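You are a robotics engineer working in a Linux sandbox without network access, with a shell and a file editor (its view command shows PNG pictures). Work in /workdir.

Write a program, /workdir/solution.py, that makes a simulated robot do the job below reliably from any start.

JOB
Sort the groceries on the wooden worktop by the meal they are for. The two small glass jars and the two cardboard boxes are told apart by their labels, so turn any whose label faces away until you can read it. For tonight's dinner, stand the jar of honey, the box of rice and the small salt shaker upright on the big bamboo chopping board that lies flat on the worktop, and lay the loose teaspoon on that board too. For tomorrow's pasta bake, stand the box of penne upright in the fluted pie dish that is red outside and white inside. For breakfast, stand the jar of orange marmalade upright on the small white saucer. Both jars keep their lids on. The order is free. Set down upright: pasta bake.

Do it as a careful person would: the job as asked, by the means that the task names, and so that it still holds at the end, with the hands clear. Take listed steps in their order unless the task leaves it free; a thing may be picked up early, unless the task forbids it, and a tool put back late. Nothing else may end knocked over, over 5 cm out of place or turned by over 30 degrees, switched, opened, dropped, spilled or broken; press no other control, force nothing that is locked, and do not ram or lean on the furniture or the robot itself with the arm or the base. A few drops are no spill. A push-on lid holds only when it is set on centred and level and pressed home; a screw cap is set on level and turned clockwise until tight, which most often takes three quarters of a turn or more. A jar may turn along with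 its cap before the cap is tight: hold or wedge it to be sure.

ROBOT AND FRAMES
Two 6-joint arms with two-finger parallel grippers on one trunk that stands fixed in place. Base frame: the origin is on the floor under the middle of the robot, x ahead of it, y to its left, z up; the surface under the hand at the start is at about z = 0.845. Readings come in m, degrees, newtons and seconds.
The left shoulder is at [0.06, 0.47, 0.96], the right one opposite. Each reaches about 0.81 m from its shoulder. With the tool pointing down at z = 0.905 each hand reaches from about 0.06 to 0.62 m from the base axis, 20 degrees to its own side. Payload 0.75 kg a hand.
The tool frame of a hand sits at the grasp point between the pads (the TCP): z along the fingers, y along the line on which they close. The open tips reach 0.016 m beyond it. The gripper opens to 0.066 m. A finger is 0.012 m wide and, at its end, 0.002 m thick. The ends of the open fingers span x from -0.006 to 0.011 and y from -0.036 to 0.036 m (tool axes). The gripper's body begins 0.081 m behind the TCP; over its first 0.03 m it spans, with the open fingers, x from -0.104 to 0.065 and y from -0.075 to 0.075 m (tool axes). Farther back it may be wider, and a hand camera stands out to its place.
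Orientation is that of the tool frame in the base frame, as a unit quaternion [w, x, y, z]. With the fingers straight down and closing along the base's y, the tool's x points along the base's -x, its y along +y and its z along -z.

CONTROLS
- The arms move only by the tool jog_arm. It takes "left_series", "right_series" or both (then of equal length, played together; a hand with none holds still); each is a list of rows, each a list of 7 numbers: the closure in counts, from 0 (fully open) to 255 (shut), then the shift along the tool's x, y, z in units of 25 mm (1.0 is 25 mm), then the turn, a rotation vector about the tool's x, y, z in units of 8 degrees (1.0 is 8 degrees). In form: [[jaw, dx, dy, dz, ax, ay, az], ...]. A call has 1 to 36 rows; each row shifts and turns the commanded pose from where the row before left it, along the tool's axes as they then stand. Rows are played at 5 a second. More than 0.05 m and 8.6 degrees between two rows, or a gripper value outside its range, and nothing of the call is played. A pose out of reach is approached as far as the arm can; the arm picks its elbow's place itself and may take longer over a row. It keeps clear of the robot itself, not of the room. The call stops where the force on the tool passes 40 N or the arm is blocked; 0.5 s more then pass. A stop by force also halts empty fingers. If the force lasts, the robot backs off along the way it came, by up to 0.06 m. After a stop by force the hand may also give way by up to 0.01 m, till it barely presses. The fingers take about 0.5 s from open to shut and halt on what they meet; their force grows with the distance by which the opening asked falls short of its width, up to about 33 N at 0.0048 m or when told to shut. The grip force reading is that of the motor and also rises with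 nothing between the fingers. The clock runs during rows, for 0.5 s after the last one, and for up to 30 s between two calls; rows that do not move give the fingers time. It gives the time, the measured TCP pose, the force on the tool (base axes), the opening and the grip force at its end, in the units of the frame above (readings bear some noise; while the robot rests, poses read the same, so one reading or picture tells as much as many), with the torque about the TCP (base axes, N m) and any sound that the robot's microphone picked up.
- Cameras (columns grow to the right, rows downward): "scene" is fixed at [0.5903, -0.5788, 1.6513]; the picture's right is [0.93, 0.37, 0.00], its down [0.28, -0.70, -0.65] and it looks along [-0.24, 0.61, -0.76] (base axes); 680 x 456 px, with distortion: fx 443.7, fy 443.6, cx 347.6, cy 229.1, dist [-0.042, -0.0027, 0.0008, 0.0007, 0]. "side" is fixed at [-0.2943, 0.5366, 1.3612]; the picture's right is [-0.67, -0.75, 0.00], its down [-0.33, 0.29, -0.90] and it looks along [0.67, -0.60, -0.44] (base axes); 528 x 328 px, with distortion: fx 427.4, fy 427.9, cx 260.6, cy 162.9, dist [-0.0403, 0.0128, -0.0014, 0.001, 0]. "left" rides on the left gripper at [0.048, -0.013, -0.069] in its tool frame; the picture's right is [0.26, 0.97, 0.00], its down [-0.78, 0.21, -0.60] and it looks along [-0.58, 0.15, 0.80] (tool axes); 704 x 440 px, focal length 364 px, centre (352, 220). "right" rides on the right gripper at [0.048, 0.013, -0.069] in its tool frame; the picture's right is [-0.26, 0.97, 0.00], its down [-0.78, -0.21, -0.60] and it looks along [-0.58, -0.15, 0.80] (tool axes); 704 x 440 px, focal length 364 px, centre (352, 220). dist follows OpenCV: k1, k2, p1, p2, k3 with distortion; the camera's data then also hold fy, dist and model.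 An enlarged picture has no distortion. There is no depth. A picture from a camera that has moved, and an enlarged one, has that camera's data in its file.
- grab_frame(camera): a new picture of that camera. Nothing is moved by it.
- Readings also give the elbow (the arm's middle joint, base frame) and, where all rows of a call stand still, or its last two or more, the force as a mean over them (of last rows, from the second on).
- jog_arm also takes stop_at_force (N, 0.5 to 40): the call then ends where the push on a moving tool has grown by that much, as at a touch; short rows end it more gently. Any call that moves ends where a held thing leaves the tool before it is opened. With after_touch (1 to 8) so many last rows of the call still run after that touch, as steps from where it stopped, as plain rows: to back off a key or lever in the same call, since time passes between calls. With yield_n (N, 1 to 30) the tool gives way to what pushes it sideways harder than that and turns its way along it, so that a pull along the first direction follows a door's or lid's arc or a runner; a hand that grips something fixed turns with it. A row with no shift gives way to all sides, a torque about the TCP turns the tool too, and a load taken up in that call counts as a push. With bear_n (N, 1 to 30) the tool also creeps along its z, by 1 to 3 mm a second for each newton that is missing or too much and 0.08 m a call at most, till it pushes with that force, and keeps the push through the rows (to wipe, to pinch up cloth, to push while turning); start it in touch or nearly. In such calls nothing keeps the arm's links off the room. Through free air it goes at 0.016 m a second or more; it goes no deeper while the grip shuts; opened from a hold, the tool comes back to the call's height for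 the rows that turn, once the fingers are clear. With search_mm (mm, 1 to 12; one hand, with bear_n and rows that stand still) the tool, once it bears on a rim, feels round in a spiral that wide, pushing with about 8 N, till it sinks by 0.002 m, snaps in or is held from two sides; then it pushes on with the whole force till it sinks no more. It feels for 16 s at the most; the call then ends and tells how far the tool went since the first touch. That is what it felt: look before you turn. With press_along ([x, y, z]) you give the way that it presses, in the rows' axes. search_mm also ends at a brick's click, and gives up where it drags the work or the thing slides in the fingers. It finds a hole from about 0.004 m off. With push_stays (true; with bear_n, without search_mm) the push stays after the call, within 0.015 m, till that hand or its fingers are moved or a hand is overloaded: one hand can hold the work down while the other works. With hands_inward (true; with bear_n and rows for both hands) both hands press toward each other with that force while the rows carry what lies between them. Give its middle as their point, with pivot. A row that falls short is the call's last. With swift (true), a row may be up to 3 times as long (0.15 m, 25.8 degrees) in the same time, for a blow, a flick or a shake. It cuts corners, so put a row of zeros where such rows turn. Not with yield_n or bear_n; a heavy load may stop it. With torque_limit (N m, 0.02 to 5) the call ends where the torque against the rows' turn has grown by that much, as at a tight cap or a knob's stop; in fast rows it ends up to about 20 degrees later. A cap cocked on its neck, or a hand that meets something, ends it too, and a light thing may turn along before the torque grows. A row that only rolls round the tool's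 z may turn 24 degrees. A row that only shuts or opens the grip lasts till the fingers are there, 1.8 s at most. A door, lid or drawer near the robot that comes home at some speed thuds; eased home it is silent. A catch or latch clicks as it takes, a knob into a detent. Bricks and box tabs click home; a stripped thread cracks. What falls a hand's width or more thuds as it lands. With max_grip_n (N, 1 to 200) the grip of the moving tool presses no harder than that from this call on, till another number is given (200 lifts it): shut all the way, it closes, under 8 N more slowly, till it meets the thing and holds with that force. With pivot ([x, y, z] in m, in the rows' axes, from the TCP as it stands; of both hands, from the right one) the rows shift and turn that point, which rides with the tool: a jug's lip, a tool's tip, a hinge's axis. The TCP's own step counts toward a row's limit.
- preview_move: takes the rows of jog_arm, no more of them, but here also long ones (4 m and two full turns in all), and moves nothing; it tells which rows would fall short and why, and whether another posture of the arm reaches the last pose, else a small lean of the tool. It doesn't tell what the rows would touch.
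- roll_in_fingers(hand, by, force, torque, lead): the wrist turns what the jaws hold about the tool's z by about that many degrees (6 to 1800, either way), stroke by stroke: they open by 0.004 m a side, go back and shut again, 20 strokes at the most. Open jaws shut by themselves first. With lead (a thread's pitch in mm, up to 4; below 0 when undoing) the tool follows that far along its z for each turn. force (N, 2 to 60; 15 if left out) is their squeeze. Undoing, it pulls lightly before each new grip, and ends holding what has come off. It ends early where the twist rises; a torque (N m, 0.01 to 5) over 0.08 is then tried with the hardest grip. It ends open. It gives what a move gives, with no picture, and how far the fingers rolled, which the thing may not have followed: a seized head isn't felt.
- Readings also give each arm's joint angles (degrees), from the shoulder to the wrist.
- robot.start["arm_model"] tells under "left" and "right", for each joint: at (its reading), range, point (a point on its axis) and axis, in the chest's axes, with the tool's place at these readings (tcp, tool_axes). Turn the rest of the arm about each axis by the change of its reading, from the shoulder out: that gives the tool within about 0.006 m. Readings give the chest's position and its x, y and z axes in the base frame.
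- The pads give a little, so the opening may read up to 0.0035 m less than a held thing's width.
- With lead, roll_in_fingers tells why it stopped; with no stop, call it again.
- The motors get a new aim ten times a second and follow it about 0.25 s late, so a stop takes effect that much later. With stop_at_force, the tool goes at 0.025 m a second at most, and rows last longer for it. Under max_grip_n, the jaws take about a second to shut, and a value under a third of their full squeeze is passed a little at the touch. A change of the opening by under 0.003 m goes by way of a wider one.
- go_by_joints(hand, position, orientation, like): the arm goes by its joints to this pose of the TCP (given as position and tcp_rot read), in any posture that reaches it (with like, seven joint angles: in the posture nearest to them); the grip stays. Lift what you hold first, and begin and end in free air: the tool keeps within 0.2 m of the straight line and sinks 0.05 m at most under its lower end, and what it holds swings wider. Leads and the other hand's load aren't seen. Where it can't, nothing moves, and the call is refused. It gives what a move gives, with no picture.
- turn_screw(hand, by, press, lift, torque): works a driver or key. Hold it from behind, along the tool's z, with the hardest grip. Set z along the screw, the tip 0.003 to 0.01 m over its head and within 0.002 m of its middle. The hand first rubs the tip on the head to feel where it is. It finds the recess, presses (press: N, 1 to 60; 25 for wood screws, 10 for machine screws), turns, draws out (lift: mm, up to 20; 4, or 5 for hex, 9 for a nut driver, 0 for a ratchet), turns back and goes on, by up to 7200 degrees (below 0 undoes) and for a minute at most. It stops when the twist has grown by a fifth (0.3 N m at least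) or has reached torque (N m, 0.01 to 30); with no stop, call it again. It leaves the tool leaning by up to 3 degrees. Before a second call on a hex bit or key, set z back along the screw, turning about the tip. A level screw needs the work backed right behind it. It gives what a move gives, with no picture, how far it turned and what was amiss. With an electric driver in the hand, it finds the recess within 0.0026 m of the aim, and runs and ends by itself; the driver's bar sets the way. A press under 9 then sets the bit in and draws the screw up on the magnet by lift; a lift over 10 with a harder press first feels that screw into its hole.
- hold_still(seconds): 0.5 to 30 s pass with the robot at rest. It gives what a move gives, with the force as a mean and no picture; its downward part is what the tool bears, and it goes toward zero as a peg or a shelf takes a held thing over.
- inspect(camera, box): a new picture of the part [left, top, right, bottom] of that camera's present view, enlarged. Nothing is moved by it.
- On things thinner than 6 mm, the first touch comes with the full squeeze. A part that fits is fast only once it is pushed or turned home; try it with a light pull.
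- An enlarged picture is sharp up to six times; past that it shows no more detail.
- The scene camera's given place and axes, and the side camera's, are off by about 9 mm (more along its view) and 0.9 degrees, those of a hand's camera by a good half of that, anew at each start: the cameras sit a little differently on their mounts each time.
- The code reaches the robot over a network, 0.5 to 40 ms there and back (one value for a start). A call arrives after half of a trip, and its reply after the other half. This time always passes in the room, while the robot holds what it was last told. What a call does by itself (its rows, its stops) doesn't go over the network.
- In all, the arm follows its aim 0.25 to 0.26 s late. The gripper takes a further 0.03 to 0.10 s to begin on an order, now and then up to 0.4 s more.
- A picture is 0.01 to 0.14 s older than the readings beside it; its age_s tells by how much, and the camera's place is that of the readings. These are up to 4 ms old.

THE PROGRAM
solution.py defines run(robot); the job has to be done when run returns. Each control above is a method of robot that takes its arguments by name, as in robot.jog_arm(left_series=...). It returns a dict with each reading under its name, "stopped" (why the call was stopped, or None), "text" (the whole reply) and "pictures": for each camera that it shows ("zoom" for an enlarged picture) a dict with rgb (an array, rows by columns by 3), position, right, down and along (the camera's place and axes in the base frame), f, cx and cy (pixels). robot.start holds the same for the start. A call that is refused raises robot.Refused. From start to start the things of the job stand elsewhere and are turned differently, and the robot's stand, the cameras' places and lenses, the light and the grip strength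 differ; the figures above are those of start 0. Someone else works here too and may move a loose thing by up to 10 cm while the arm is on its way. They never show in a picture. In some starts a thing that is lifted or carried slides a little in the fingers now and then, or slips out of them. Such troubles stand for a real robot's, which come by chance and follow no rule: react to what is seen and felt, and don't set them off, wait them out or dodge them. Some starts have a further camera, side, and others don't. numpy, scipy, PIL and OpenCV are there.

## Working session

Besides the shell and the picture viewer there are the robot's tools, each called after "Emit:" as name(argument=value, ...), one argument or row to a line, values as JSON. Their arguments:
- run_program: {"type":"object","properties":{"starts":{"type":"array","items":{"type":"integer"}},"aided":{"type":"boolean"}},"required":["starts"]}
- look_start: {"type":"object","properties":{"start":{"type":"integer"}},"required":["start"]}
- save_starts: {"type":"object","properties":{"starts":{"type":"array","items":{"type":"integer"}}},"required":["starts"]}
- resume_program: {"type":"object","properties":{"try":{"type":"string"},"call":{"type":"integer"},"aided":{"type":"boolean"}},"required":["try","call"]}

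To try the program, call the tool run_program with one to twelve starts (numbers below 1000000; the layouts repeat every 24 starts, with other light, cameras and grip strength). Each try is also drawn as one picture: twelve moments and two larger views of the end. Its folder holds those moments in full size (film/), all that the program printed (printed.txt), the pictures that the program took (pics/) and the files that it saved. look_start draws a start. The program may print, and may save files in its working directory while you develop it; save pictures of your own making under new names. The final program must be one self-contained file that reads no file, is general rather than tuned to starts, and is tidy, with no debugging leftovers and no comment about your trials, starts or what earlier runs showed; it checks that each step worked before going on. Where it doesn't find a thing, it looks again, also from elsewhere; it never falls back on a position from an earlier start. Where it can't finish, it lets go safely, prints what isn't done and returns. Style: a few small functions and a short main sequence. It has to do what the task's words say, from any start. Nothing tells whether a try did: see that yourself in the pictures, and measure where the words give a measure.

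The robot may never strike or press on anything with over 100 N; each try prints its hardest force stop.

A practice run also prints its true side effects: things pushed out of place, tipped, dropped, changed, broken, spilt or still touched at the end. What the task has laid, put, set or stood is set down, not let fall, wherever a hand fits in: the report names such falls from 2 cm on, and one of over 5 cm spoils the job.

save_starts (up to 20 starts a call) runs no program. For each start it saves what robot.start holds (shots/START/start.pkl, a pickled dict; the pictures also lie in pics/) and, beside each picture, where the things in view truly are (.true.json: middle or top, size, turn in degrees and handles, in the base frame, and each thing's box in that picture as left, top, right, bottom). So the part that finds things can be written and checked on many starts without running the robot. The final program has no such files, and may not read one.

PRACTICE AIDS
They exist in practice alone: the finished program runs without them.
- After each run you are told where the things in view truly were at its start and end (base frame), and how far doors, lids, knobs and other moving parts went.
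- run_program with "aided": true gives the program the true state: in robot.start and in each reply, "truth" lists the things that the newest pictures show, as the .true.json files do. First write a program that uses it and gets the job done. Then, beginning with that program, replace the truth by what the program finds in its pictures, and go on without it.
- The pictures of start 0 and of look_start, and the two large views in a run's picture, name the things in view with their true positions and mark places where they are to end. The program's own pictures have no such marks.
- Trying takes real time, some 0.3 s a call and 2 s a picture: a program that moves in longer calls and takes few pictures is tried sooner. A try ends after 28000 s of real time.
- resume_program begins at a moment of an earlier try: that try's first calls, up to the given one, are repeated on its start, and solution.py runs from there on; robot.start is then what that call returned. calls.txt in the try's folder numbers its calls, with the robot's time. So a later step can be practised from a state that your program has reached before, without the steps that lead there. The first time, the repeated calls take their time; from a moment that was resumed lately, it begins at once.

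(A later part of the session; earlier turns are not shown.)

```bash
cd /workdir && cat src/d_job.py; cat mk.sh; cat dev/trace.py dev/wrap.py
```

```text
# ---------------------------------------------------------------- looking

class Worktop:
    """Both arms, and what their cameras have found."""

    def __init__(self, robot):
        self.arms = {name: Arm(robot, name) for name in SIDE}
        self.anchors, self.latest, self.things = [], {}, {}
        self.unread, self.set_down = {kind.name for kind in KINDS if kind.ink}, set()

    def calibrate(self):
        views = []
        for arm in self.arms.values():
            shots = []
            for lookout in LOW_LOOKOUTS + LOOKOUTS:
                arm.swing(posture(arm.name, *lookout))
                shots.append((arm.picture(), arm.joints))
            arm.eye = eye_from_fingers([shot[0] for shot in shots[len(LOW_LOOKOUTS):]], arm.eye)
            views += [View(arm, *shot) for shot in shots]
            self.latest[arm] = views[-1]
        self.settle(views, JOINT_OFFSET, 0.12)
        self.anchors, self.things = views, find(views, {})
        self.read_labels(views, list(self.things))

    def settle(self, views, offset, gate):
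        """Place the views by the grain, and keep each arm's joint errors for its next moves."""
        same_arm = [[one.arm is other.arm for other in views] for one in views]
        spread = np.kron(same_arm, np.diag(offset**2)) + np.diag(np.tile(JOINT_PLAY**2, len(views)))
        register(views, self.anchors, spread, gate)
        for arm in {view.arm for view in views}:
            arm.errors = np.mean([view.errors for view in views if view.arm is arm], 0)

    def look(self, arm, lookout=None):
        if lookout:
            arm.swing(posture(arm.name, *lookout))
        self.latest[arm] = view = View(arm, arm.picture(), arm.joints)
        self.settle([view], JOINT_PLAY / 2, 0.025)
        return view

    def survey(self):
        """Check that all things are where expected; if not, look from more and more places."""
        views = [self.look(arm) for arm in self.arms.values()]
        found = track(views, self.things)
        for lookouts in (LOOKOUTS[1:5:2], LOW_LOOKOUTS[::2] + LOOKOUTS[::2]):
            if len(found) < len(KINDS):
                for arm in self.arms.values():
                    views += [self.look(arm, lookout) for lookout in lookouts]
                    self.look(arm, REST)
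                found = find(views, self.things)
        self.things = found

    def disturbed(self, hold, station):
        """Whether the idle hand sees that another thing was moved since it last looked."""
        before, = (view for arm, view in self.latest.items() if arm.name != hold.hand)
        mask, = masked([before], [hold.thing, hold.put(station)])
        now = before.arm.picture()["rgb"]
        return any(likeness(before.rgb, now, mask * silhouette(thing, before)) < -0.5
                   for thing in self.others(hold.thing))

    def read_labels(self, views, names):
        """Read the labels that face the robot, and name the things by them."""
        for name in (name for name in names if name in self.unread and name in self.things):
            thing = self.things[name]
            if not faces_away(thing):
                says = read_label(thing, views, masked(views, self.in_front_of(thing)))
                if says:
                    self.unread.discard(says)
                    self.rename(name, says)

    def rename(self, name, says):
        sources = {says: name, name: says}
        seen = {kind: self.things.get(sources.get(kind.name, kind.name)) for kind in KINDS}
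        self.things = {kind.name: replace(kind, pos=thing.pos, yaw=thing.yaw)
                       for kind, thing in seen.items() if thing}

    def in_front_of(self, thing):
        return [other for other in self.others(thing) if other.ink and other.pos[0] < thing.pos[0]]

    def others(self, thing):
        return [other for other in self.things.values() if other.name != thing.name]


def faces_away(thing):
    """The boxes are printed on both sides, so only a jar's label can."""
    return thing.form == "jar" and abs(wrap(thing.yaw - toward_robot(thing))) > 60


def read_closely(top, name):
    """Hold a camera in front of a label and read it."""
    thing = top.things[name]
    heading = toward_robot(thing)
    if thing.form == "box":
        heading += wrap(thing.yaw + 90 - heading, 180)
    pos = np.r_[thing.pos[:2], TABLE + 0.29] + 0.19 * spin(2, heading)[:, 0]
    arm = top.arms["left" if pos[1] > 0 else "right"]
    joints = inverse(arm.name, pos, tool_axes(heading, 0))
    if not reachable(joints):
        raise Setback("no camera gets in front of its label")
    arm.swing(joints)
    views = [top.look(arm)]
    arm.swing(posture(arm.name, *REST))
    top.things[name] = thing = fit(thing, views)
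    if thing.form == "jar":
        thing.yaw = label_direction(thing, views, masked(views, top.in_front_of(thing)))
    unread = len(top.unread)
    if thing.match > 0.25:
        top.read_labels(views, [name])
    if len(top.unread) == unread:
        raise Setback("its label could not be read")


# ---------------------------------------------------------------- handling

def withdraw(arm):
    for _ in range(3):
        path = way_up(arm.name, arm.joints + arm.errors)
        if len(path) < 2 or arm.follow(path, relax=False):
            break
    arm.swing(posture(arm.name, *REST))
    arm.grip(OPENING)


def line_up(top, hold):
    """Hover over a thing and correct the hand's place by close looks. Returns the new hold."""
    arm, expected = top.arms[hold.hand], hold.thing
    path = way_up(arm.name, hold.joints(hold.start, hold.grip.hover))[::-1]
    arm.swing(path[0])
    arm.grip(hold.grip.opening)
    if not arm.follow(path):
        raise Setback("the way down was blocked")
    leeway = np.clip((hold.grip.opening - hold.grip.width[1]) / 3, 0.0008, 0.003)
    for reach in (0.012, 0.005, 0.005, 0.005):
        thing = fit(hold.thing, [top.look(arm)], reach=reach)
        if thing.match < 0.2 or np.linalg.norm(thing.pos - expected.pos) > 0.015:
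            raise Setback("it is not where it was seen")
        hold = replace(hold, thing=thing, heading=hold.heading + thing.yaw - hold.thing.yaw)
        pos, rot = hold.pose(hold.start, hold.grip.hover)
        if (abs((arm.pose()[0] - pos) @ rot) < [0.003, leeway, 0.004]).all():
            break
        arm.move(pos, rot)
    return hold


def holding(arm, hold):
    return arm.jaw == SHUT and hold.grip.width[0] < arm.width < hold.grip.width[1]


def grasp(arm, hold):
    arm.follow(hold.joints(hold.start, np.linspace(hold.grip.hover, 0, 9)[:, None]), learn=0)
    if np.linalg.norm(arm.pose()[0] - hold.pose(hold.start)[0]) > 0.005:
        raise Setback("the fingers did not get down beside it")
    arm.grip(0)
    if not holding(arm, hold):
        raise Setback("the fingers did not close on it")
    arm.load = hold.grip.mass


def carry(arm, hold, stations):
    """Carry a thing on along the stations, a little higher after each stop. False if blocked."""
    for rise in (0, 0.012, 0.024):
        path = hold.joints(stations, rise)
        reached = np.linalg.norm(path[:-1] - arm.joints - arm.errors, axis=1).argmin()
        arrived = arm.follow(path[reached:], relax=False)
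        if not holding(arm, hold):
            raise Setback("it slipped out of the fingers")
        if arrived:
            return True
    return False


def lower(arm, hold):
    """Lower a held thing in short steps till the hand stops sinking."""
    pos, rot = arm.pose()
    heights = [pos[2]]
    for depth in np.arange(0, 0.25, 0.002):
        arm.follow(inverse(arm.name, pos - np.outer([depth, depth + 0.002], UP), rot), False, 0)
        heights.append(arm.pose()[0][2])
        if not holding(arm, hold) or len(heights) > 3 and heights[-4] - heights[-1] < 0.0015:
            return


def let_go(arm, hold):
    """Set down what the hand bears, open it and take it away."""
    if arm.load and holding(arm, hold):
        lower(arm, hold)
    arm.load, arm.drift = 0.0, np.zeros(6)
    arm.move(*arm.pose())
    arm.grip(hold.grip.opening)
    pos, rot = arm.pose()
    path = inverse(arm.name, *straight((pos, rot), (pos + hold.grip.hover * UP, rot), 0.008, 5))
    if reachable(path[1:]).any():
        arm.follow(path[:1 + reachable(path[1:]).sum()], relax=False)
    withdraw(arm)


def sunk(top, hold, station):
    """How far a held thing hangs below its station, as it may have slid down in the fingers."""
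    seen = fit(hold.put(station), [top.look(top.arms[hold.hand])], reach=0.012, free_height=True)
    return np.clip(station[2] - seen.pos[2] - 0.002, 0, 0.02) * RISE


def transfer(top, hold, goal):
    """Take a thing to the goal, or back again if its way or its place has changed."""
    arm, name = top.arms[hold.hand], hold.thing.name
    top.set_down.discard(name)
    try:
        hold = line_up(top, hold)
        _, corners = route(hold, goal, top.others(hold.thing))
        if corners is None or top.disturbed(hold, hold.start):
            raise Setback("its way is not as planned")
        grasp(arm, hold)
        if not carry(arm, hold, legs([hold.start, *corners[:2]], 0.007)):
            raise Setback("it could not be lifted")
        across = corners[1:4] + sunk(top, hold, corners[1])
        if not carry(arm, hold, legs([corners[1], *across])) or top.disturbed(hold, corners[3]):
            carry(arm, hold, legs(across[::-1]))
            raise Setback("its way or its place is not as planned")
        nearly_down = corners[4] + 0.012 * RISE + sunk(top, hold, across[-1])
        carry(arm, hold, legs([across[-1], nearly_down], 0.004))
    finally:
        let_go(arm, hold)
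    top.things[name] = hold.put(goal)
    top.set_down.add(name)


# ---------------------------------------------------------------- the job

ATTEMPTS = 8


def is_done(top, name):
    thing, base = top.things.get(name), top.things.get(PLACES[name])
    if not thing or not base or name in top.unread or name not in top.set_down:
        return False
    return base.beyond_rim(thing.placed(thing.hull())).max() < (-0.025 if base.round else -0.002)


def undone(top):
    return [name for name in PLACES if not is_done(top, name)]


def step(top, names):
    """Read one label or move one thing. Returns its name, or None if nothing can be done."""
    legible = [name for name in names if name in top.unread and not faces_away(top.things[name])]
    hold, goal = (None, None) if legible else next_move(top.things, names, top.unread)
    name = legible[0] if legible else hold and hold.thing.name
    try:
        if legible:
            read_closely(top, name)
        elif hold:
            transfer(top, hold, goal)
    except Setback as setback:
        print(f"{name}: {setback}")
        del top.things[name]
    return name


def run(robot):
    top, attempts = Worktop(robot), Counter()
    for arm in top.arms.values():
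        withdraw(arm)
    top.calibrate()
    while undone(top) and attempts[None] < 3:
        names = [name for name in undone(top)
                 if attempts[name] < ATTEMPTS and {name, PLACES[name]} <= top.things.keys()]
        attempts[step(top, names)] += 1
        top.survey()
    left = [f"{name} on the {PLACES[name]}" for name in undone(top)]
    print("Not done: " + ", ".join(left) if left else "All sorted.")
#!/bin/sh
cd /workdir; cat src/*.py $1 dev/trace.py dev/wrap.py > solution.py; python3 -c "import solution"


# ---- development tracing
_T=open('trace.txt','w',buffering=1); _L=[None]
_N={'penne':'pasta box','rice':'fragrant rice box','marmalade':'orange marmalade jar','honey':'honey jar','pie dish':'pie dish','saucer':'saucer','salt':'salt shaker','board':'bamboo chopping board','teaspoon':'teaspoon'}
def _p(*a): print('[%d p%d]'%(len(_L[0].log)-1,sum(n in('grab_frame','inspect') for n,k,r in _L[0].log)),*a,file=_T)
def _err(t):
    q=_L[0].truth.get(_N[t.name])
    return '%s %.2f '%(t.name[:5],t.match)+('e(%.0f,%.0f)'%tuple((t.pos[:2]-q['centre'][:2])*1e3) if q else '(%.0f,%.0f)'%tuple(t.pos[:2]*1e3))
def _after(owner,name,show):
    f=owner[name] if isinstance(owner,dict) else getattr(owner,name)
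    def g(*a,**k):
        r=f(*a,**k); show(r,*a,**k); return r
    owner.__setitem__(name,g) if isinstance(owner,dict) else setattr(owner,name,g)
_after(Arm,'__init__',lambda r,s,robot,n:_L.__setitem__(0,robot))
_after(globals(),'find',lambda r,v,*a:_p('FIND',len(v),' | '.join(map(_err,r.values())),'MISSING',[k.name for k in KINDS if k.name not in r]))
_after(globals(),'fit',lambda r,t,v,*a,**k:len(v)==1 and _p('  fit',_err(r),'shift',((r.pos-t.pos)*1e3).round(1),'%.1f'%(r.yaw-t.yaw),'errs',v[0].errors.round(2)))
_after(globals(),'plan',lambda r,t,*a:_p('PLAN',t.name,'%.1f'%r[0],r[1] and (r[1].hand,r[1].lean,round(r[1].heading)),r[2]))
def _sf(r,s,path,*a,**k):
    p,R=forward(s.name,path[-1]); _p('    follow',len(path),'' if r else 'HALT','at',p.round(3),'off',((s.pose()[0]-p)*1e3).round(1),'dq',(s.joints+s.errors-path[-1]).round(1),'F',s.force.round(0),'w %.1f'%(s.width*1e3))
_after(Arm,'follow',_sf)
_after(Arm,'grip',lambda r,s,j,**k:_p('    grip',j,'w %.1f'%(s.width*1e3),s.pose()[0].round(4)))
_after(globals(),'track',lambda r,v,*a:_p('TRACK',len(v),' | '.join(map(_err,r.values())),'MISSING',[k.name for k in KINDS if k.name not in r]))
_after(globals(),'label_direction',lambda r,t,v,m:_p('LABELDIR',t.name,len(v),r,'true',_L[0].truth and (_L[0].truth[_N[t.name]]['yaw']-90)%360))
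_after(globals(),'paint',lambda r,s,n,c,*a:len(s)<70 and _p('  paint',c,'%.0f %.2f'%(r[0].sum(),r[1].sum()/(r[0].sum()+10))))
_after(globals(),'read_label',lambda r,t,v,m:_p('LABEL',t.name,'says',r))
_after(Setback,'__init__',lambda r,s,m:_p('SETBACK',m))
_after(Arm,'finish',lambda r,s,reply,aim:_L[0].log[-1][2].update(dev=dict(hand=s.name,aim=inverse(s.name,*s.aim),q=s.joints,lead=s.lead,load=s.load,errors=s.errors,drift=s.drift)))
_after(Worktop,'look',lambda v,s,*a:_L[0].log[-1][2].update(dev=dict(hand=v.arm.name,q=v.joints,errors=v.errors,eye=v.arm.eye,width=v.width,things={n:(t.pos,t.yaw) for n,t in s.things.items()})))
_LK=[]
_after(globals(),'likeness',lambda r,*a:_LK.append(r))
def _sd(r,s,h,st):
    _p('DISTURBED' if r else 'calm',' '.join('%s %.2f'%(t.name[:5],v) for t,v in zip(s.others(h.thing),_LK))); _LK.clear()
    b,=(v for a,v in s.latest.items() if a.name!=h.hand)
    _L[0].log[-1][2].update(check=dict(hand=b.arm.name,q=b.joints,errors=b.errors,eye=b.arm.eye,width=b.width,things={n:(t.pos,t.yaw) for n,t in s.things.items()},held=[(t.name,t.pos,t.yaw) for t in (h.thing,h.put(st))],other=s.arms[h.hand].joints+s.arms[h.hand].errors))
_after(Worktop,'disturbed',_sd)
_after(globals(),'sunk',lambda r,top,h,st:_p('  SUNK %.0f'%(r[2]*1e3),_L[0].truth and [_L[0].truth[_N[h.thing.name]].get(k) for k in ('tilt','foot_top_z')],'%.3f'%st[2]))


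# ---- development wrapper
import pickle as _pickle, time as _time, traceback as _tb
np.set_printoptions(suppress=True, linewidth=200, precision=4)
class _Logger:
    def __init__(s, robot): s._r=robot; s.start=robot.start; s.Refused=robot.Refused; s.log=[('start',{},robot.start)]; s.truth={t['name']:t for t in robot.start.get('truth',[])}
    def __getattr__(s, n):
        def f(**k):
            try: r=getattr(s._r,n)(**k)
            except s.Refused as e: s.log.append((n,k,str(e))); raise
            q=dict(r); q['pictures']={c:{**p,'rgb':None} for c,p in r.get('pictures',{}).items()}
            s.log.append((n,k,q)); s.last=r
            if r.get('truth'): s.truth={**s.truth,**{t['name']:t for t in r['truth']}}
            ex={a:r[a] for a in r if a not in s.start and 'mean' not in a and 'allow' not in a and a not in('taken','truth','stops so far') and 'times' not in a}
            if r['stopped'] or ex: _p('   STOP', n, r['stopped'] or ex)
            return r
        return f
_run=run
def run(robot):
    L=_Logger(robot); t=_time.time()
    try: _run(L)
    except Exception: print(_tb.format_exc())
    _pickle.dump(L.log,open('log.pkl','wb')); print('real s %.0f cpu %.0f'%(_time.time()-t,_time.process_time()))
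```

```bash
cd /workdir && sed -i 's/silhouette(thing, before)) < -0.5/silhouette(thing, before)) < 0.55/' src/d_job.py && ./mk.sh && grep -n "0.55" src/d_job.py && cat dev/t9.py && cp -r src bak/src_016
```

```text
59:        return any(likeness(before.rgb, now, mask * silhouette(thing, before)) < 0.55
"""offline run of the planner over whole layouts; seeds >= 24 perturb the layout"""
from off import *
if os.environ.get('SP'): S.BOARD_SPOTS.update(eval(os.environ['SP']))
def layout(s):
    T=truth(s%24); W={k.name:S.replace(k,pos=np.r_[T[NAMES[k.name]]['centre'][:2],.845],yaw=T[NAMES[k.name]]['yaw']+90*(k.name=='board')-90*(k.form=='jar')) for k in S.KINDS}
    rng=np.random.default_rng(s)
    for n in (rng.choice(list(S.PLACES),2,replace=False) if s>=24 else []):
        for _ in range(100):
            t=S.replace(W[n],pos=W[n].pos+S.spin(2,rng.uniform(0,360))[:,0]*rng.uniform(.04,.1),yaw=rng.uniform(-180,180))
            H=t.placed(t.hull() if t.round else S.grid(.005,0,(-t.size[0]/2,t.size[0]/2+.004),(-t.size[1]/2,t.size[1]/2+.004)).reshape(-1,3))
            if H[:,0].min()>W['board'].pos[0]-.39 and all(o.beyond_rim(H).min()>(-.012 if n=='teaspoon' and o.round and o.floor else .004) for o in W.values() if o.name!=n): W[n]=t; break
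    return W
def play(s):
    W=layout(s); top=types.SimpleNamespace(things=W,unread={n for n in W if S.faces_away(W[n])}); o=[]; t0=time.time(); names=list(S.PLACES); costs={}; hold=[]
    def pl(t,*a,f=S.plan): r=f(t,*a); costs[id(r[2])]=r[0]; hold.append(r); return r
    keep,S.plan=S.plan,pl
    while names:
        h,st=S.next_move(W,names,top.unread)
        if h is None: o.append('NONE %s'%names); break
        n=h.thing.name; b=W[S.PLACES[n]]
        if len(o)>12: break
        if st[2]<.846 and np.linalg.norm(st[:3]-h.thing.pos)>.01: o.append('HALF %s %.0f %s'%(n[0],costs[id(st)],st[:2]))
        elif n in top.unread: top.unread.discard(n); o.append('T%s %.0f'%(n[0],costs[id(st)]))
        else: names.remove(n); o.append('%s %.0f %s%d'%(n[0],costs[id(st)],h.hand[0],h.lean)+(' >%d (%d,%d)'%(st[3],*(st[:2]-b.pos[:2])*1e2) if b.name=='board' else ''))
        W[n]=S.replace(W[n],pos=st[:3],yaw=W[n].yaw+st[3]-h.heading)
    S.plan=keep
    return '%d %s %s %.0fs'%(s,W['board'].pos[:2],' | '.join(o),time.time()-t0)
if __name__=='__main__':
    import multiprocessing as mp
    for r in mp.Pool(2).imap(play,map(int,sys.argv[1:])): print(r,flush=True)
```

Emit:
run_program(
  starts=[6,17,18,19,20,21,22,23],
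  aided=true,
)

```text
start 6: the program ran to its end; ended at 415 s after 329 calls; force stops 0; side effects: none; picture: runs/016_start6/film.png
truly, at the start (base frame, m): honey jar middle [0.438, 0.147, 0.893], turned -29.0 degrees; bamboo chopping board middle [0.69, 0.17, 0.854], turned -90.0 degrees; fragrant rice box middle [0.411, 0.312, 0.93], turned 62.0 degrees; salt shaker middle [0.519, -0.001, 0.889], turned -2.0 degrees; teaspoon middle [0.36, 0.13, 0.852], turned -90.0 degrees; pasta box middle [0.52, -0.16, 0.94], turned -90.0 degrees; pie dish middle [0.691, -0.122, 0.867], turned 1.0 degrees; orange marmalade jar middle [0.386, -0.269, 0.896], turned 46.0 degrees; saucer middle [0.4, -0.05, 0.855], turned -90.0 degrees; lid middle [0.438, 0.147, 0.937], turned -29.0 degrees; lid middle [0.386, -0.269, 0.944], turned 46.0 degrees
truly, at the end (base frame, m): honey jar middle [0.607, 0.228, 0.911], turned -28.0 degrees; bamboo chopping board middle [0.69, 0.17, 0.854], turned -90.0 degrees; fragrant rice box middle [0.71, 0.188, 0.948], turned -15.0 degrees; salt shaker middle [0.547, 0.162, 0.907], turned 13.0 degrees; teaspoon middle [0.605, 0.101, 0.87], turned 0.0 degrees; pasta box middle [0.693, -0.119, 0.947], turned -135.0 degrees; pie dish middle [0.691, -0.122, 0.867], turned 1.0 degrees; orange marmalade jar middle [0.4, -0.047, 0.903], turned -115.0 degrees; saucer middle [0.4, -0.05, 0.855], turned -90.0 degrees; spray bottle trigger middle [0.615, -0.508, 1.07], turned to -0.0 degrees (shut 0.0, open 20.0)
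truly, parts that move: spray bottle trigger turns from 0 (shut) to 20 (open) degrees: -0 at the start, -0 to -0 on the way, -0 at the end; top drawer slides from 0 (shut) to 475 (open) mm: 0 at the start, 0 to 0 on the way, 0 at the end; left double base unit door turns from 0 (shut) to 108 (open) degrees: 0 at the start, 0 to 0 on the way, 0 at the end
All sorted.
real s 712 cpu 61

start 17: the program ran to its end; ended at 354 s after 267 calls; force stops 1, the hardest at 40 N; side effects: none; picture: runs/016_start17/film.png
truly, at the start (base frame, m): honey jar middle [0.396, 0.209, 0.893], turned -27.0 degrees; bamboo chopping board middle [0.64, 0.22, 0.854], turned -90.0 degrees; fragrant rice box middle [0.429, 0.434, 0.93], turned 82.0 degrees; salt shaker middle [0.474, 0.057, 0.889], turned 51.0 degrees; teaspoon middle [0.294, 0.189, 0.852], turned 92.0 degrees; pasta box middle [0.47, -0.11, 0.94], turned -90.0 degrees; pie dish middle [0.669, -0.087, 0.867], turned -85.0 degrees; orange marmalade jar middle [0.318, -0.135, 0.896], turned -80.0 degrees; saucer middle [0.35, 0.0, 0.855], turned -90.0 degrees; lid middle [0.396, 0.209, 0.937], turned -27.0 degrees; lid middle [0.318, -0.135, 0.944], turned -80.0 degrees; egg middle [0.35, 0.61, 0.866], turned -90.0 degrees
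truly, at the end (base frame, m): honey jar middle [0.595, 0.282, 0.911], turned -27.0 degrees; bamboo chopping board middle [0.64, 0.22, 0.854], turned -90.0 degrees; fragrant rice box middle [0.698, 0.218, 0.948], turned 150.0 degrees; salt shaker middle [0.556, 0.157, 0.907], turned 66.0 degrees; teaspoon middle [0.496, 0.199, 0.87], turned 90.0 degrees; pasta box middle [0.671, -0.087, 0.947], turned -135.0 degrees; pie dish middle [0.669, -0.087, 0.867], turned -85.0 degrees; orange marmalade jar middle [0.351, 0.003, 0.903], turned -80.0 degrees; saucer middle [0.35, 0.0, 0.855], turned -90.0 degrees; spray bottle trigger middle [0.566, -0.457, 1.07], turned to -0.0 degrees (shut 0.0, open 20.0)
truly, parts that move: spray bottle trigger turns from 0 (shut) to 20 (open) degrees: -0 at the start, -0 to -0 on the way, -0 at the end; top drawer slides from 0 (shut) to 475 (open) mm: 0 at the start, 0 to 0 on the way, 0 at the end; second drawer slides from 0 (shut) to 475 (open) mm: 0 at the start, 0 to 0 on the way, 0 at the end; left double base unit door turns from 0 (shut) to 108 (open) degrees: 0 at the start, 0 to 0 on the way, 0 at the end
All sorted.
real s 564 cpu 60

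start 18: the program ran to its end; ended at 497 s after 377 calls; force stops 0; side effects: none; picture: runs/016_start18/film.png
truly, at the start (base frame, m): honey jar middle [0.346, 0.217, 0.893], turned 92.0 degrees; bamboo chopping board middle [0.59, 0.22, 0.854], turned -90.0 degrees; fragrant rice box middle [0.414, 0.384, 0.93], turned -178.0 degrees; salt shaker middle [0.427, 0.056, 0.889], turned -149.0 degrees; teaspoon middle [0.267, 0.328, 0.852], turned 81.0 degrees; pasta box middle [0.445, -0.046, 0.94], turned -90.0 degrees; pie dish middle [0.631, -0.103, 0.867], turned -4.0 degrees; orange marmalade jar middle [0.324, -0.17, 0.896], turned 95.0 degrees; saucer middle [0.3, 0.0, 0.855], turned -90.0 degrees; lid middle [0.346, 0.217, 0.937], turned 92.0 degrees; spray bottle trigger middle [0.516, -0.457, 1.07], turned to -0.0 degrees (shut 0.0, open 20.0); spray bottle middle [0.55, -0.47, 0.98], turned -20.0 degrees; lid middle [0.324, -0.17, 0.944], turned 94.0 degrees; sponge middle [0.52, -0.32, 0.861]; egg middle [0.3, 0.61, 0.866], turned -90.0 degrees
truly, at the end (base frame, m): honey jar middle [0.544, 0.278, 0.911], turned -56.0 degrees; bamboo chopping board middle [0.59, 0.22, 0.854], turned -90.0 degrees; fragrant rice box middle [0.65, 0.212, 0.948], turned 178.0 degrees; salt shaker middle [0.527, 0.154, 0.907], turned -134.0 degrees; teaspoon middle [0.446, 0.194, 0.87], turned 90.0 degrees; pasta box middle [0.631, -0.102, 0.947], turned -120.0 degrees; pie dish middle [0.631, -0.103, 0.867], turned -4.0 degrees; orange marmalade jar middle [0.3, 0.003, 0.903], turned -107.0 degrees; saucer middle [0.3, 0.0, 0.855], turned -90.0 degrees; spray bottle trigger middle [0.516, -0.457, 1.07], turned to -0.0 degrees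 (shut 0.0, open 20.0)
truly, parts that move: spray bottle trigger turns from 0 (shut) to 20 (open) degrees: -0 at the start, -0 to -0 on the way, -0 at the end; top drawer slides from 0 (shut) to 475 (open) mm: 0 at the start, 0 to 0 on the way, 0 at the end; left double base unit door turns from 0 (shut) to 108 (open) degrees: 0 at the start, 0 to 0 on the way, 0 at the end
All sorted.
real s 791 cpu 79

start 19: the program ran to its end; ended at 501 s after 368 calls; force stops 0; side effects: none; picture: runs/016_start19/film.png
truly, at the start (base frame, m): honey jar middle [0.343, 0.176, 0.893], turned -15.0 degrees; bamboo chopping board middle [0.59, 0.17, 0.854], turned -90.0 degrees; fragrant rice box middle [0.3, 0.341, 0.93], turned 22.0 degrees; salt shaker middle [0.314, 0.073, 0.889], turned 45.0 degrees; teaspoon middle [0.236, 0.118, 0.852], turned 73.0 degrees; pasta box middle [0.421, -0.111, 0.94], turned 87.0 degrees; pie dish middle [0.604, -0.155, 0.867], turned -95.0 degrees; orange marmalade jar middle [0.254, -0.264, 0.896], turned 128.0 degrees; saucer middle [0.3, -0.05, 0.855], turned -90.0 degrees; lid middle [0.343, 0.176, 0.937], turned -15.0 degrees; lid middle [0.254, -0.264, 0.944], turned 128.0 degrees; egg middle [0.3, 0.56, 0.866], turned -90.0 degrees
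truly, at the end (base frame, m): honey jar middle [0.544, 0.228, 0.911], turned -15.0 degrees; bamboo chopping board middle [0.59, 0.17, 0.854], turned -90.0 degrees; fragrant rice box middle [0.654, 0.167, 0.948], turned -15.0 degrees; salt shaker middle [0.55, 0.103, 0.907], turned 78.0 degrees; teaspoon middle [0.447, 0.143, 0.87], turned -90.0 degrees; pasta box middle [0.602, -0.156, 0.947], turned 60.0 degrees; pie dish middle [0.604, -0.155, 0.867], turned -95.0 degrees; orange marmalade jar middle [0.298, -0.05, 0.903], turned -125.0 degrees; saucer middle [0.3, -0.05, 0.855], turned -90.0 degrees; spray bottle trigger middle [0.515, -0.508, 1.07], turned to -0.0 degrees (shut 0.0, open 20.0)
truly, parts that move: spray bottle trigger turns from 0 (shut) to 20 (open) degrees: -0 at the start, -0 to -0 on the way, -0 at the end
marmalade: it slipped out of the fingers
All sorted.
real s 788 cpu 91

start 20: the program ran to its end; ended at 439 s after 322 calls; force stops 0; side effects: none; picture: runs/016_start20/film.png
truly, at the start (base frame, m): honey jar middle [0.36, 0.15, 0.893], turned -90.0 degrees; bamboo chopping board middle [0.59, 0.17, 0.854], turned -90.0 degrees; fragrant rice box middle [0.355, 0.386, 0.93], turned -10.0 degrees; salt shaker middle [0.419, 0.009, 0.889], turned 104.0 degrees; teaspoon middle [0.268, 0.118, 0.852], turned -103.0 degrees; pasta box middle [0.405, -0.171, 0.94], turned 4.0 degrees; pie dish middle [0.61, -0.16, 0.867], turned -90.0 degrees; orange marmalade jar middle [0.258, -0.219, 0.896], turned 153.0 degrees; saucer middle [0.3, -0.05, 0.855], turned -90.0 degrees; lid middle [0.36, 0.15, 0.937], turned -90.0 degrees; lid middle [0.258, -0.219, 0.944], turned 153.0 degrees
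truly, at the end (base frame, m): honey jar middle [0.548, 0.23, 0.911], turned -89.0 degrees; bamboo chopping board middle [0.59, 0.17, 0.854], turned -90.0 degrees; fragrant rice box middle [0.654, 0.165, 0.948], turned -16.0 degrees; salt shaker middle [0.529, 0.105, 0.907], turned 134.0 degrees; teaspoon middle [0.449, 0.145, 0.87], turned -90.0 degrees; pasta box middle [0.617, -0.161, 0.947], turned 15.0 degrees; pie dish middle [0.61, -0.16, 0.867], turned -90.0 degrees; orange marmalade jar middle [0.299, -0.049, 0.903], turned -121.0 degrees; saucer middle [0.3, -0.05, 0.855], turned -90.0 degrees; spray bottle trigger middle [0.516, -0.507, 1.07], turned to -0.0 degrees (shut 0.0, open 20.0)
truly, parts that move: spray bottle trigger turns from 0 (shut) to 20 (open) degrees: -0 at the start, -0 to -0 on the way, -0 at the end; kitchen scale tare button slides from 0 (shut) to 2 (open) mm: -0 at the start, -0 to -0 on the way, -0 at the end; top drawer slides from 0 (shut) to 475 (open) mm: 0 at the start, 0 to 0 on the way, 0 at the end; left double base unit door turns from 0 (shut) to 108 (open) degrees: 0 at the start, 0 to 0 on the way, 0 at the end
All sorted.
real s 704 cpu 73

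start 21: the program ran to its end; ended at 376 s after 275 calls; force stops 0; side effects: none; picture: runs/016_start21/film.png
truly, at the start (base frame, m): honey jar middle [0.36, 0.1, 0.893], turned -90.0 degrees; bamboo chopping board middle [0.59, 0.12, 0.854], turned -90.0 degrees; fragrant rice box middle [0.351, 0.227, 0.93], turned -106.0 degrees; salt shaker middle [0.363, 0.015, 0.889], turned 88.0 degrees; teaspoon middle [0.268, 0.068, 0.852], turned 102.0 degrees; pasta box middle [0.42, -0.21, 0.94], turned -90.0 degrees; pie dish middle [0.63, -0.171, 0.867], turned -173.0 degrees; orange marmalade jar middle [0.304, -0.371, 0.896], turned -121.0 degrees; saucer middle [0.289, -0.13, 0.855], turned 86.0 degrees; lid middle [0.36, 0.1, 0.937], turned -90.0 degrees; lid middle [0.304, -0.371, 0.944], turned -121.0 degrees; egg middle [0.3, 0.51, 0.866], turned -90.0 degrees
truly, at the end (base frame, m): honey jar middle [0.504, 0.177, 0.911], turned -60.0 degrees; bamboo chopping board middle [0.59, 0.12, 0.854], turned -90.0 degrees; fragrant rice box middle [0.61, 0.138, 0.948], turned 165.0 degrees; salt shaker middle [0.467, 0.116, 0.907], turned 133.0 degrees; teaspoon middle [0.51, 0.053, 0.87], turned -165.0 degrees; pasta box middle [0.632, -0.167, 0.947], turned -134.0 degrees; pie dish middle [0.63, -0.171, 0.867], turned -173.0 degrees; orange marmalade jar middle [0.289, -0.13, 0.903], turned -106.0 degrees; saucer middle [0.289, -0.13, 0.855], turned 86.0 degrees; spray bottle trigger middle [0.515, -0.558, 1.07], turned to -0.0 degrees (shut 0.0, open 20.0)
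truly, parts that move: spray bottle trigger turns from 0 (shut) to 20 (open) degrees: -0 at the start, -0 to -0 on the way, -0 at the end; kitchen scale tare button slides from 0 (shut) to 2 (open) mm: -0 at the start, -0 to -0 on the way, -0 at the end; top drawer slides from 0 (shut) to 475 (open) mm: 0 at the start, 0 to 0 on the way, 0 at the end; left double base unit door turns from 0 (shut) to 108 (open) degrees: 0 at the start, 0 to 0 on the way, 0 at the end
All sorted.
real s 597 cpu 66

start 22: the program ran to its end; ended at 496 s after 375 calls; force stops 0; side effects: none; picture: runs/016_start22/film.png
truly, at the start (base frame, m): honey jar middle [0.362, 0.187, 0.893], turned 2.0 degrees; bamboo chopping board middle [0.59, 0.17, 0.854], turned -90.0 degrees; fragrant rice box middle [0.321, 0.307, 0.93], turned 57.0 degrees; salt shaker middle [0.444, 0.01, 0.889], turned 25.0 degrees; teaspoon middle [0.264, 0.078, 0.852], turned 5.0 degrees; pasta box middle [0.42, -0.16, 0.94], turned -90.0 degrees; pie dish middle [0.639, -0.127, 0.867], turned 180.0 degrees; orange marmalade jar middle [0.284, -0.251, 0.896], turned 158.0 degrees; saucer middle [0.281, -0.077, 0.855], turned -12.0 degrees; lid middle [0.362, 0.187, 0.937], turned 2.0 degrees; lid middle [0.284, -0.251, 0.944], turned 158.0 degrees; sponge middle [0.52, -0.37, 0.861]
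truly, at the end (base frame, m): honey jar middle [0.546, 0.231, 0.911], turned -71.0 degrees; bamboo chopping board middle [0.59, 0.17, 0.854], turned -90.0 degrees; fragrant rice box middle [0.654, 0.168, 0.948], turned -15.0 degrees; salt shaker middle [0.526, 0.104, 0.907], turned 25.0 degrees; teaspoon middle [0.449, 0.146, 0.87], turned 90.0 degrees; pasta box middle [0.638, -0.121, 0.947], turned -120.0 degrees; pie dish middle [0.639, -0.127, 0.867], turned 180.0 degrees; orange marmalade jar middle [0.28, -0.076, 0.903], turned -120.0 degrees; saucer middle [0.281, -0.077, 0.855], turned -12.0 degrees; spray bottle trigger middle [0.515, -0.508, 1.07], turned to -0.0 degrees (shut 0.0, open 20.0)
truly, parts that move: spray bottle trigger turns from 0 (shut) to 20 (open) degrees: -0 at the start, -0 to -0 on the way, -0 at the end; kitchen scale tare button slides from 0 (shut) to 2 (open) mm: -0 at the start, -0 to -0 on the way, -0 at the end; top drawer slides from 0 (shut) to 475 (open) mm: 0 at the start, 0 to 0 on the way, 0 at the end; left double base unit door turns from 0 (shut) to 108 (open) degrees: 0 at the start, 0 to 0 on the way, 0 at the end
All sorted.
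real s 844 cpu 89

start 23: the program ran to its end; ended at 426 s after 314 calls; force stops 0; side effects: none; picture: runs/016_start23/film.png
truly, at the start (base frame, m): honey jar middle [0.376, 0.139, 0.893], turned 174.0 degrees; bamboo chopping board middle [0.64, 0.17, 0.854], turned -90.0 degrees; fragrant rice box middle [0.336, 0.316, 0.93], turned 97.0 degrees; salt shaker middle [0.43, 0.065, 0.889], turned -90.0 degrees; teaspoon middle [0.31, 0.13, 0.852], turned -90.0 degrees; pasta box middle [0.489, -0.118, 0.94], turned 77.0 degrees; pie dish middle [0.679, -0.098, 0.867], turned -86.0 degrees; orange marmalade jar middle [0.312, -0.189, 0.896], turned 178.0 degrees; saucer middle [0.35, -0.05, 0.855], turned -90.0 degrees; lid middle [0.312, -0.189, 0.944], turned 178.0 degrees; lid middle [0.376, 0.139, 0.937], turned 174.0 degrees; egg middle [0.35, 0.56, 0.866], turned -90.0 degrees
truly, at the end (base frame, m): honey jar middle [0.599, 0.227, 0.911], turned -77.0 degrees; bamboo chopping board middle [0.64, 0.17, 0.854], turned -90.0 degrees; fragrant rice box middle [0.701, 0.167, 0.948], turned 151.0 degrees; salt shaker middle [0.579, 0.106, 0.907], turned -74.0 degrees; teaspoon middle [0.498, 0.142, 0.87], turned -90.0 degrees; pasta box middle [0.676, -0.098, 0.947], turned 45.0 degrees; pie dish middle [0.679, -0.098, 0.867], turned -86.0 degrees; orange marmalade jar middle [0.348, -0.05, 0.903], turned 179.0 degrees; saucer middle [0.35, -0.05, 0.855], turned -90.0 degrees; spray bottle trigger middle [0.565, -0.508, 1.07], turned to -0.0 degrees (shut 0.0, open 20.0)
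truly, parts that move: spray bottle trigger turns from 0 (shut) to 20 (open) degrees: -0 at the start, -0 to -0 on the way, -0 at the end
All sorted.
real s 726 cpu 69
```

```bash
cd /workdir && for s in 6 17 18 19 20 21 22 23; do echo "== $s"; grep -E "SETBACK|DISTURBED|STOP|SUNK|LABEL " runs/016_start$s/trace.txt | cut -c1-110 | tr '\n' ';' | sed 's/  */ /g'; echo; grep -E "TRACK 2" runs/016_start$s/trace.txt | sed 's/.*MISSING//' | tr '\n' ' '; echo; done
```

```text
== 6
[58 p18] LABEL penne says penne;[58 p18] LABEL rice says rice;[58 p18] LABEL honey says honey;[72 p22] SUNK 0 [0, [0.912, 1.103]] 0.918;[77 p24] SUNK 0 [1, [0.924, 1.116]] 0.918;[107 p29] SUNK 0 [0, [0.89, 1.061]] 0.891;[112 p31] SUNK 0 [2, [0.899, 1.073]] 0.891;[144 p37] SUNK 2 [0, [0.86, 0.963]] 0.863;[149 p39] SUNK 1 [0, [0.862, 0.965]] 0.865;[173 p42] LABEL marmalade says marmalade;[191 p48] SUNK 2 [1, [0.88, 0.985]] 0.883;[196 p50] SUNK 1 [1, [0.883, 0.988]] 0.885;[229 p56] SUNK 1 [1, [0.879, 0.976]] 0.881;[234 p58] SUNK 1 [0, [0.882, 0.978]] 0.882;[264 p63] SUNK 1 [1, [0.879, 0.895]] 0.881;[269 p65] SUNK 8 [2, [0.876, 0.896]] 0.882;[304 p70] SUNK 4 [0, [0.889, 0.978]] 0.891;[309 p72] SUNK 3 [0, [0.897, 0.985]] 0.895;
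 []  []  []  []  []  []  []  [] 
== 17
[3 p0] STOP jog_arm stopped in row 3 (right hand): the force on the tool passed its limit at 40 N (the read;[59 p18] LABEL penne says penne;[59 p18] LABEL rice says rice;[59 p18] LABEL marmalade says marmalade;[59 p18] LABEL honey says honey;[70 p21] SUNK 0 [1, [0.91, 1.102]] 0.918;[75 p23] SUNK 0 [0, [0.918, 1.109]] 0.918;[103 p28] SUNK 0 [1, [0.891, 1.063]] 0.891;[108 p30] SUNK 0 [1, [0.898, 1.071]] 0.891;[139 p36] SUNK 2 [1, [0.879, 0.984]] 0.883;[144 p38] SUNK 1 [0, [0.885, 0.989]] 0.885;[174 p43] SUNK 1 [1, [0.88, 0.978]] 0.881;[179 p45] SUNK 0 [1, [0.881, 0.978]] 0.882;[208 p50] SUNK 0 [1, [0.882, 0.897]] 0.881;[213 p52] SUNK 3 [1, [0.88, 0.895]] 0.881;[244 p57] SUNK 0 [1, [0.892, 0.981]] 0.891;[249 p59] SUNK 0 [0, [0.889, 0.978]] 0.891;
 []  []  []  []  []  [] 
== 18
[58 p18] LABEL penne says penne;[58 p18] LABEL rice says rice;[69 p21] SUNK 0 [1, [0.91, 1.102]] 0.918;[74 p23] SUNK 0 [0, [0.919, 1.11]] 0.918;[104 p28] SUNK 0 [0, [0.893, 1.063]] 0.891;[109 p30] SUNK 1 [1, [0.886, 1.058]] 0.891;[137 p35] SUNK 3 [1, [0.86, 0.964]] 0.863;[142 p37] SUNK 0 [1, [0.864, 0.968]] 0.866;[166 p40] LABEL marmalade says marmalade;[184 p46] SUNK 2 [0, [0.88, 0.983]] 0.883;[189 p48] SUNK 1 [0, [0.884, 0.988]] 0.885;[223 p54] SUNK 1 [0, [0.862, 0.958]] 0.863;[228 p56] SUNK 1 [1, [0.861, 0.958]] 0.864;[253 p59] LABEL honey says honey;[278 p67] SUNK 1 [0, [0.879, 0.976]] 0.881;[283 p69] SUNK 0 [0, [0.883, 0.98]] 0.882;[312 p74] SUNK 1 [3, [0.879, 0.895]] 0.881;[317 p76] SUNK 4 [2, [0.882, 0.898]] 0.882;[350 p81] SUNK 0 [0, [0.888, 0.976]] 0.891;[355 p83] SUNK 0 [0, [0.892, 0.98]] 0.891;
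 []  []  []  []  []  []  []  []  []  [] 
== 19
[58 p18] LABEL penne says penne;[58 p18] LABEL rice says rice;[58 p18] LABEL honey says honey;[72 p22] SUNK 0 [1, [0.916, 1.108]] 0.918;[77 p24] SUNK 4 [0, [0.911, 1.102]] 0.918;[107 p30] SUNK 0 [0, [0.893, 1.064]] 0.891;[112 p32] SUNK 3 [0, [0.884, 1.054]] 0.891;[142 p38] SUNK 0 [0, [0.863, 0.967]] 0.863;[147 p40] SUNK 0 [1, [0.862, 0.966]] 0.863;[170 p43] LABEL marmalade says marmalade;[186 p48] SETBACK it slipped out of the fingers;[187 p48] STOP jog_arm stopped in row 1 (right hand): the held thing left the tool; the commanded pose is n;[227 p60] SUNK 0 [0, [0.883, 0.986]] 0.883;[232 p62] SUNK 2 [0, [0.88, 0.984]] 0.883;[268 p69] SUNK 1 [0, [0.881, 0.977]] 0.881;[273 p71] SUNK 0 [1, [0.882, 0.979]] 0.882;[303 p76] SUNK 7 [3, [0.879, 0.895]] 0.881;[308 p78] SUNK 9 [3, [0.886, 0.903]] 0.888;[347 p84] SUNK 13 [1, [0.891, 0.98]] 0.891;[352 p86] SUNK 0 [0, [0.899, 0.987]] 0.904;
 []  []  []  []  ['marmalade']  []  []  []  [] 
== 20
[58 p18] LABEL penne says penne;[58 p18] LABEL rice says rice;[58 p18] LABEL honey says honey;[69 p21] SUNK 0 [0, [0.917, 1.108]] 0.918;[74 p23] SUNK 0 [0, [0.918, 1.108]] 0.918;[103 p28] SUNK 0 [1, [0.895, 1.066]] 0.891;[108 p30] SUNK 3 [0, [0.885, 1.056]] 0.891;[136 p35] SUNK 0 [0, [0.862, 0.965]] 0.863;[141 p37] SUNK 0 [1, [0.863, 0.967]] 0.863;[163 p40] LABEL marmalade says marmalade;[181 p46] SUNK 0 [0, [0.883, 0.986]] 0.883;[186 p48] SUNK 0 [0, [0.882, 0.986]] 0.883;[218 p54] SUNK 5 [1, [0.877, 0.974]] 0.881;[223 p56] SUNK 0 [1, [0.887, 0.984]] 0.886;[253 p61] SUNK 5 [4, [0.878, 0.895]] 0.881;[258 p63] SUNK 0 [4, [0.886, 0.902]] 0.886;[290 p68] SUNK 16 [0, [0.891, 0.979]] 0.891;[295 p70] SUNK 13 [0, [0.905, 0.994]] 0.907;
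 []  []  []  []  []  []  []  [] 
== 21
[58 p18] LABEL penne says penne;[58 p18] LABEL rice says rice;[58 p18] LABEL marmalade says marmalade;[58 p18] LABEL honey says honey;[69 p21] SUNK 0 [1, [0.913, 1.105]] 0.918;[74 p23] SUNK 0 [1, [0.921, 1.112]] 0.918;[102 p28] SUNK 0 [1, [0.89, 1.062]] 0.891;[107 p30] SUNK 0 [2, [0.896, 1.07]] 0.891;[137 p35] SUNK 0 [0, [0.882, 0.986]] 0.883;[142 p37] SUNK 0 [0, [0.883, 0.987]] 0.883;[179 p44] SUNK 2 [0, [0.879, 0.976]] 0.881;[184 p46] SUNK 1 [0, [0.882, 0.979]] 0.883;[214 p51] SUNK 3 [1, [0.881, 0.896]] 0.881;[219 p53] SUNK 6 [2, [0.878, 0.895]] 0.884;[251 p58] SUNK 3 [1, [0.89, 0.978]] 0.891;[256 p60] SUNK 0 [0, [0.894, 0.983]] 0.894;
 []  []  []  []  []  [] 
== 22
[58 p18] LABEL penne says penne;[58 p18] LABEL rice says None;[62 p19] LABEL rice says rice;[77 p24] SUNK 0 [0, [0.915, 1.106]] 0.918;[82 p26] SUNK 0 [1, [0.919, 1.111]] 0.918;[111 p31] SUNK 0 [0, [0.892, 1.063]] 0.891;[116 p33] SUNK 0 [2, [0.895, 1.068]] 0.891;[145 p38] SUNK 0 [0, [0.862, 0.966]] 0.863;[150 p40] SUNK 0 [0, [0.863, 0.966]] 0.863;[173 p43] LABEL marmalade says marmalade;[191 p49] SUNK 0 [1, [0.882, 0.986]] 0.883;[196 p51] SUNK 0 [1, [0.882, 0.987]] 0.883;[227 p56] SUNK 0 [0, [0.862, 0.958]] 0.863;[232 p58] SUNK 0 [0, [0.864, 0.96]] 0.863;[254 p61] LABEL honey says honey;[272 p67] SUNK 2 [1, [0.879, 0.976]] 0.881;[277 p69] SUNK 1 [1, [0.882, 0.979]] 0.883;[310 p75] SUNK 0 [0, [0.88, 0.895]] 0.881;[315 p77] SUNK 0 [0, [0.884, 0.898]] 0.881;[350 p83] SUNK 0 [0, [0.892, 0.98]] 0.891;[355 p85] SUNK 0 [0, [0.891, 0.98]] 0.891;
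 []  []  []  []  []  []  []  []  []  []  [] 
== 23
[58 p18] LABEL penne says penne;[58 p18] LABEL rice says rice;[58 p18] LABEL marmalade says marmalade;[72 p22] SUNK 0 [1, [0.914, 1.105]] 0.918;[77 p24] SUNK 0 [1, [0.921, 1.114]] 0.918;[104 p29] SUNK 0 [1, [0.889, 1.06]] 0.891;[109 p31] SUNK 0 [1, [0.892, 1.063]] 0.891;[138 p36] SUNK 0 [1, [0.88, 0.985]] 0.883;[143 p38] SUNK 0 [1, [0.882, 0.986]] 0.883;[174 p44] SUNK 3 [1, [0.859, 0.956]] 0.863;[179 p46] SUNK 1 [1, [0.864, 0.961]] 0.866;[203 p49] LABEL honey says honey;[218 p54] SUNK 2 [0, [0.879, 0.975]] 0.881;[223 p56] SUNK 3 [0, [0.881, 0.978]] 0.883;[254 p61] SUNK 1 [1, [0.879, 0.894]] 0.881;[259 p63] SUNK 0 [1, [0.882, 0.896]] 0.882;[291 p68] SUNK 0 [1, [0.889, 0.978]] 0.891;[296 p70] SUNK 0 [1, [0.887, 0.976]] 0.891;
 []  []  []  []  []  []  []  [] 
```

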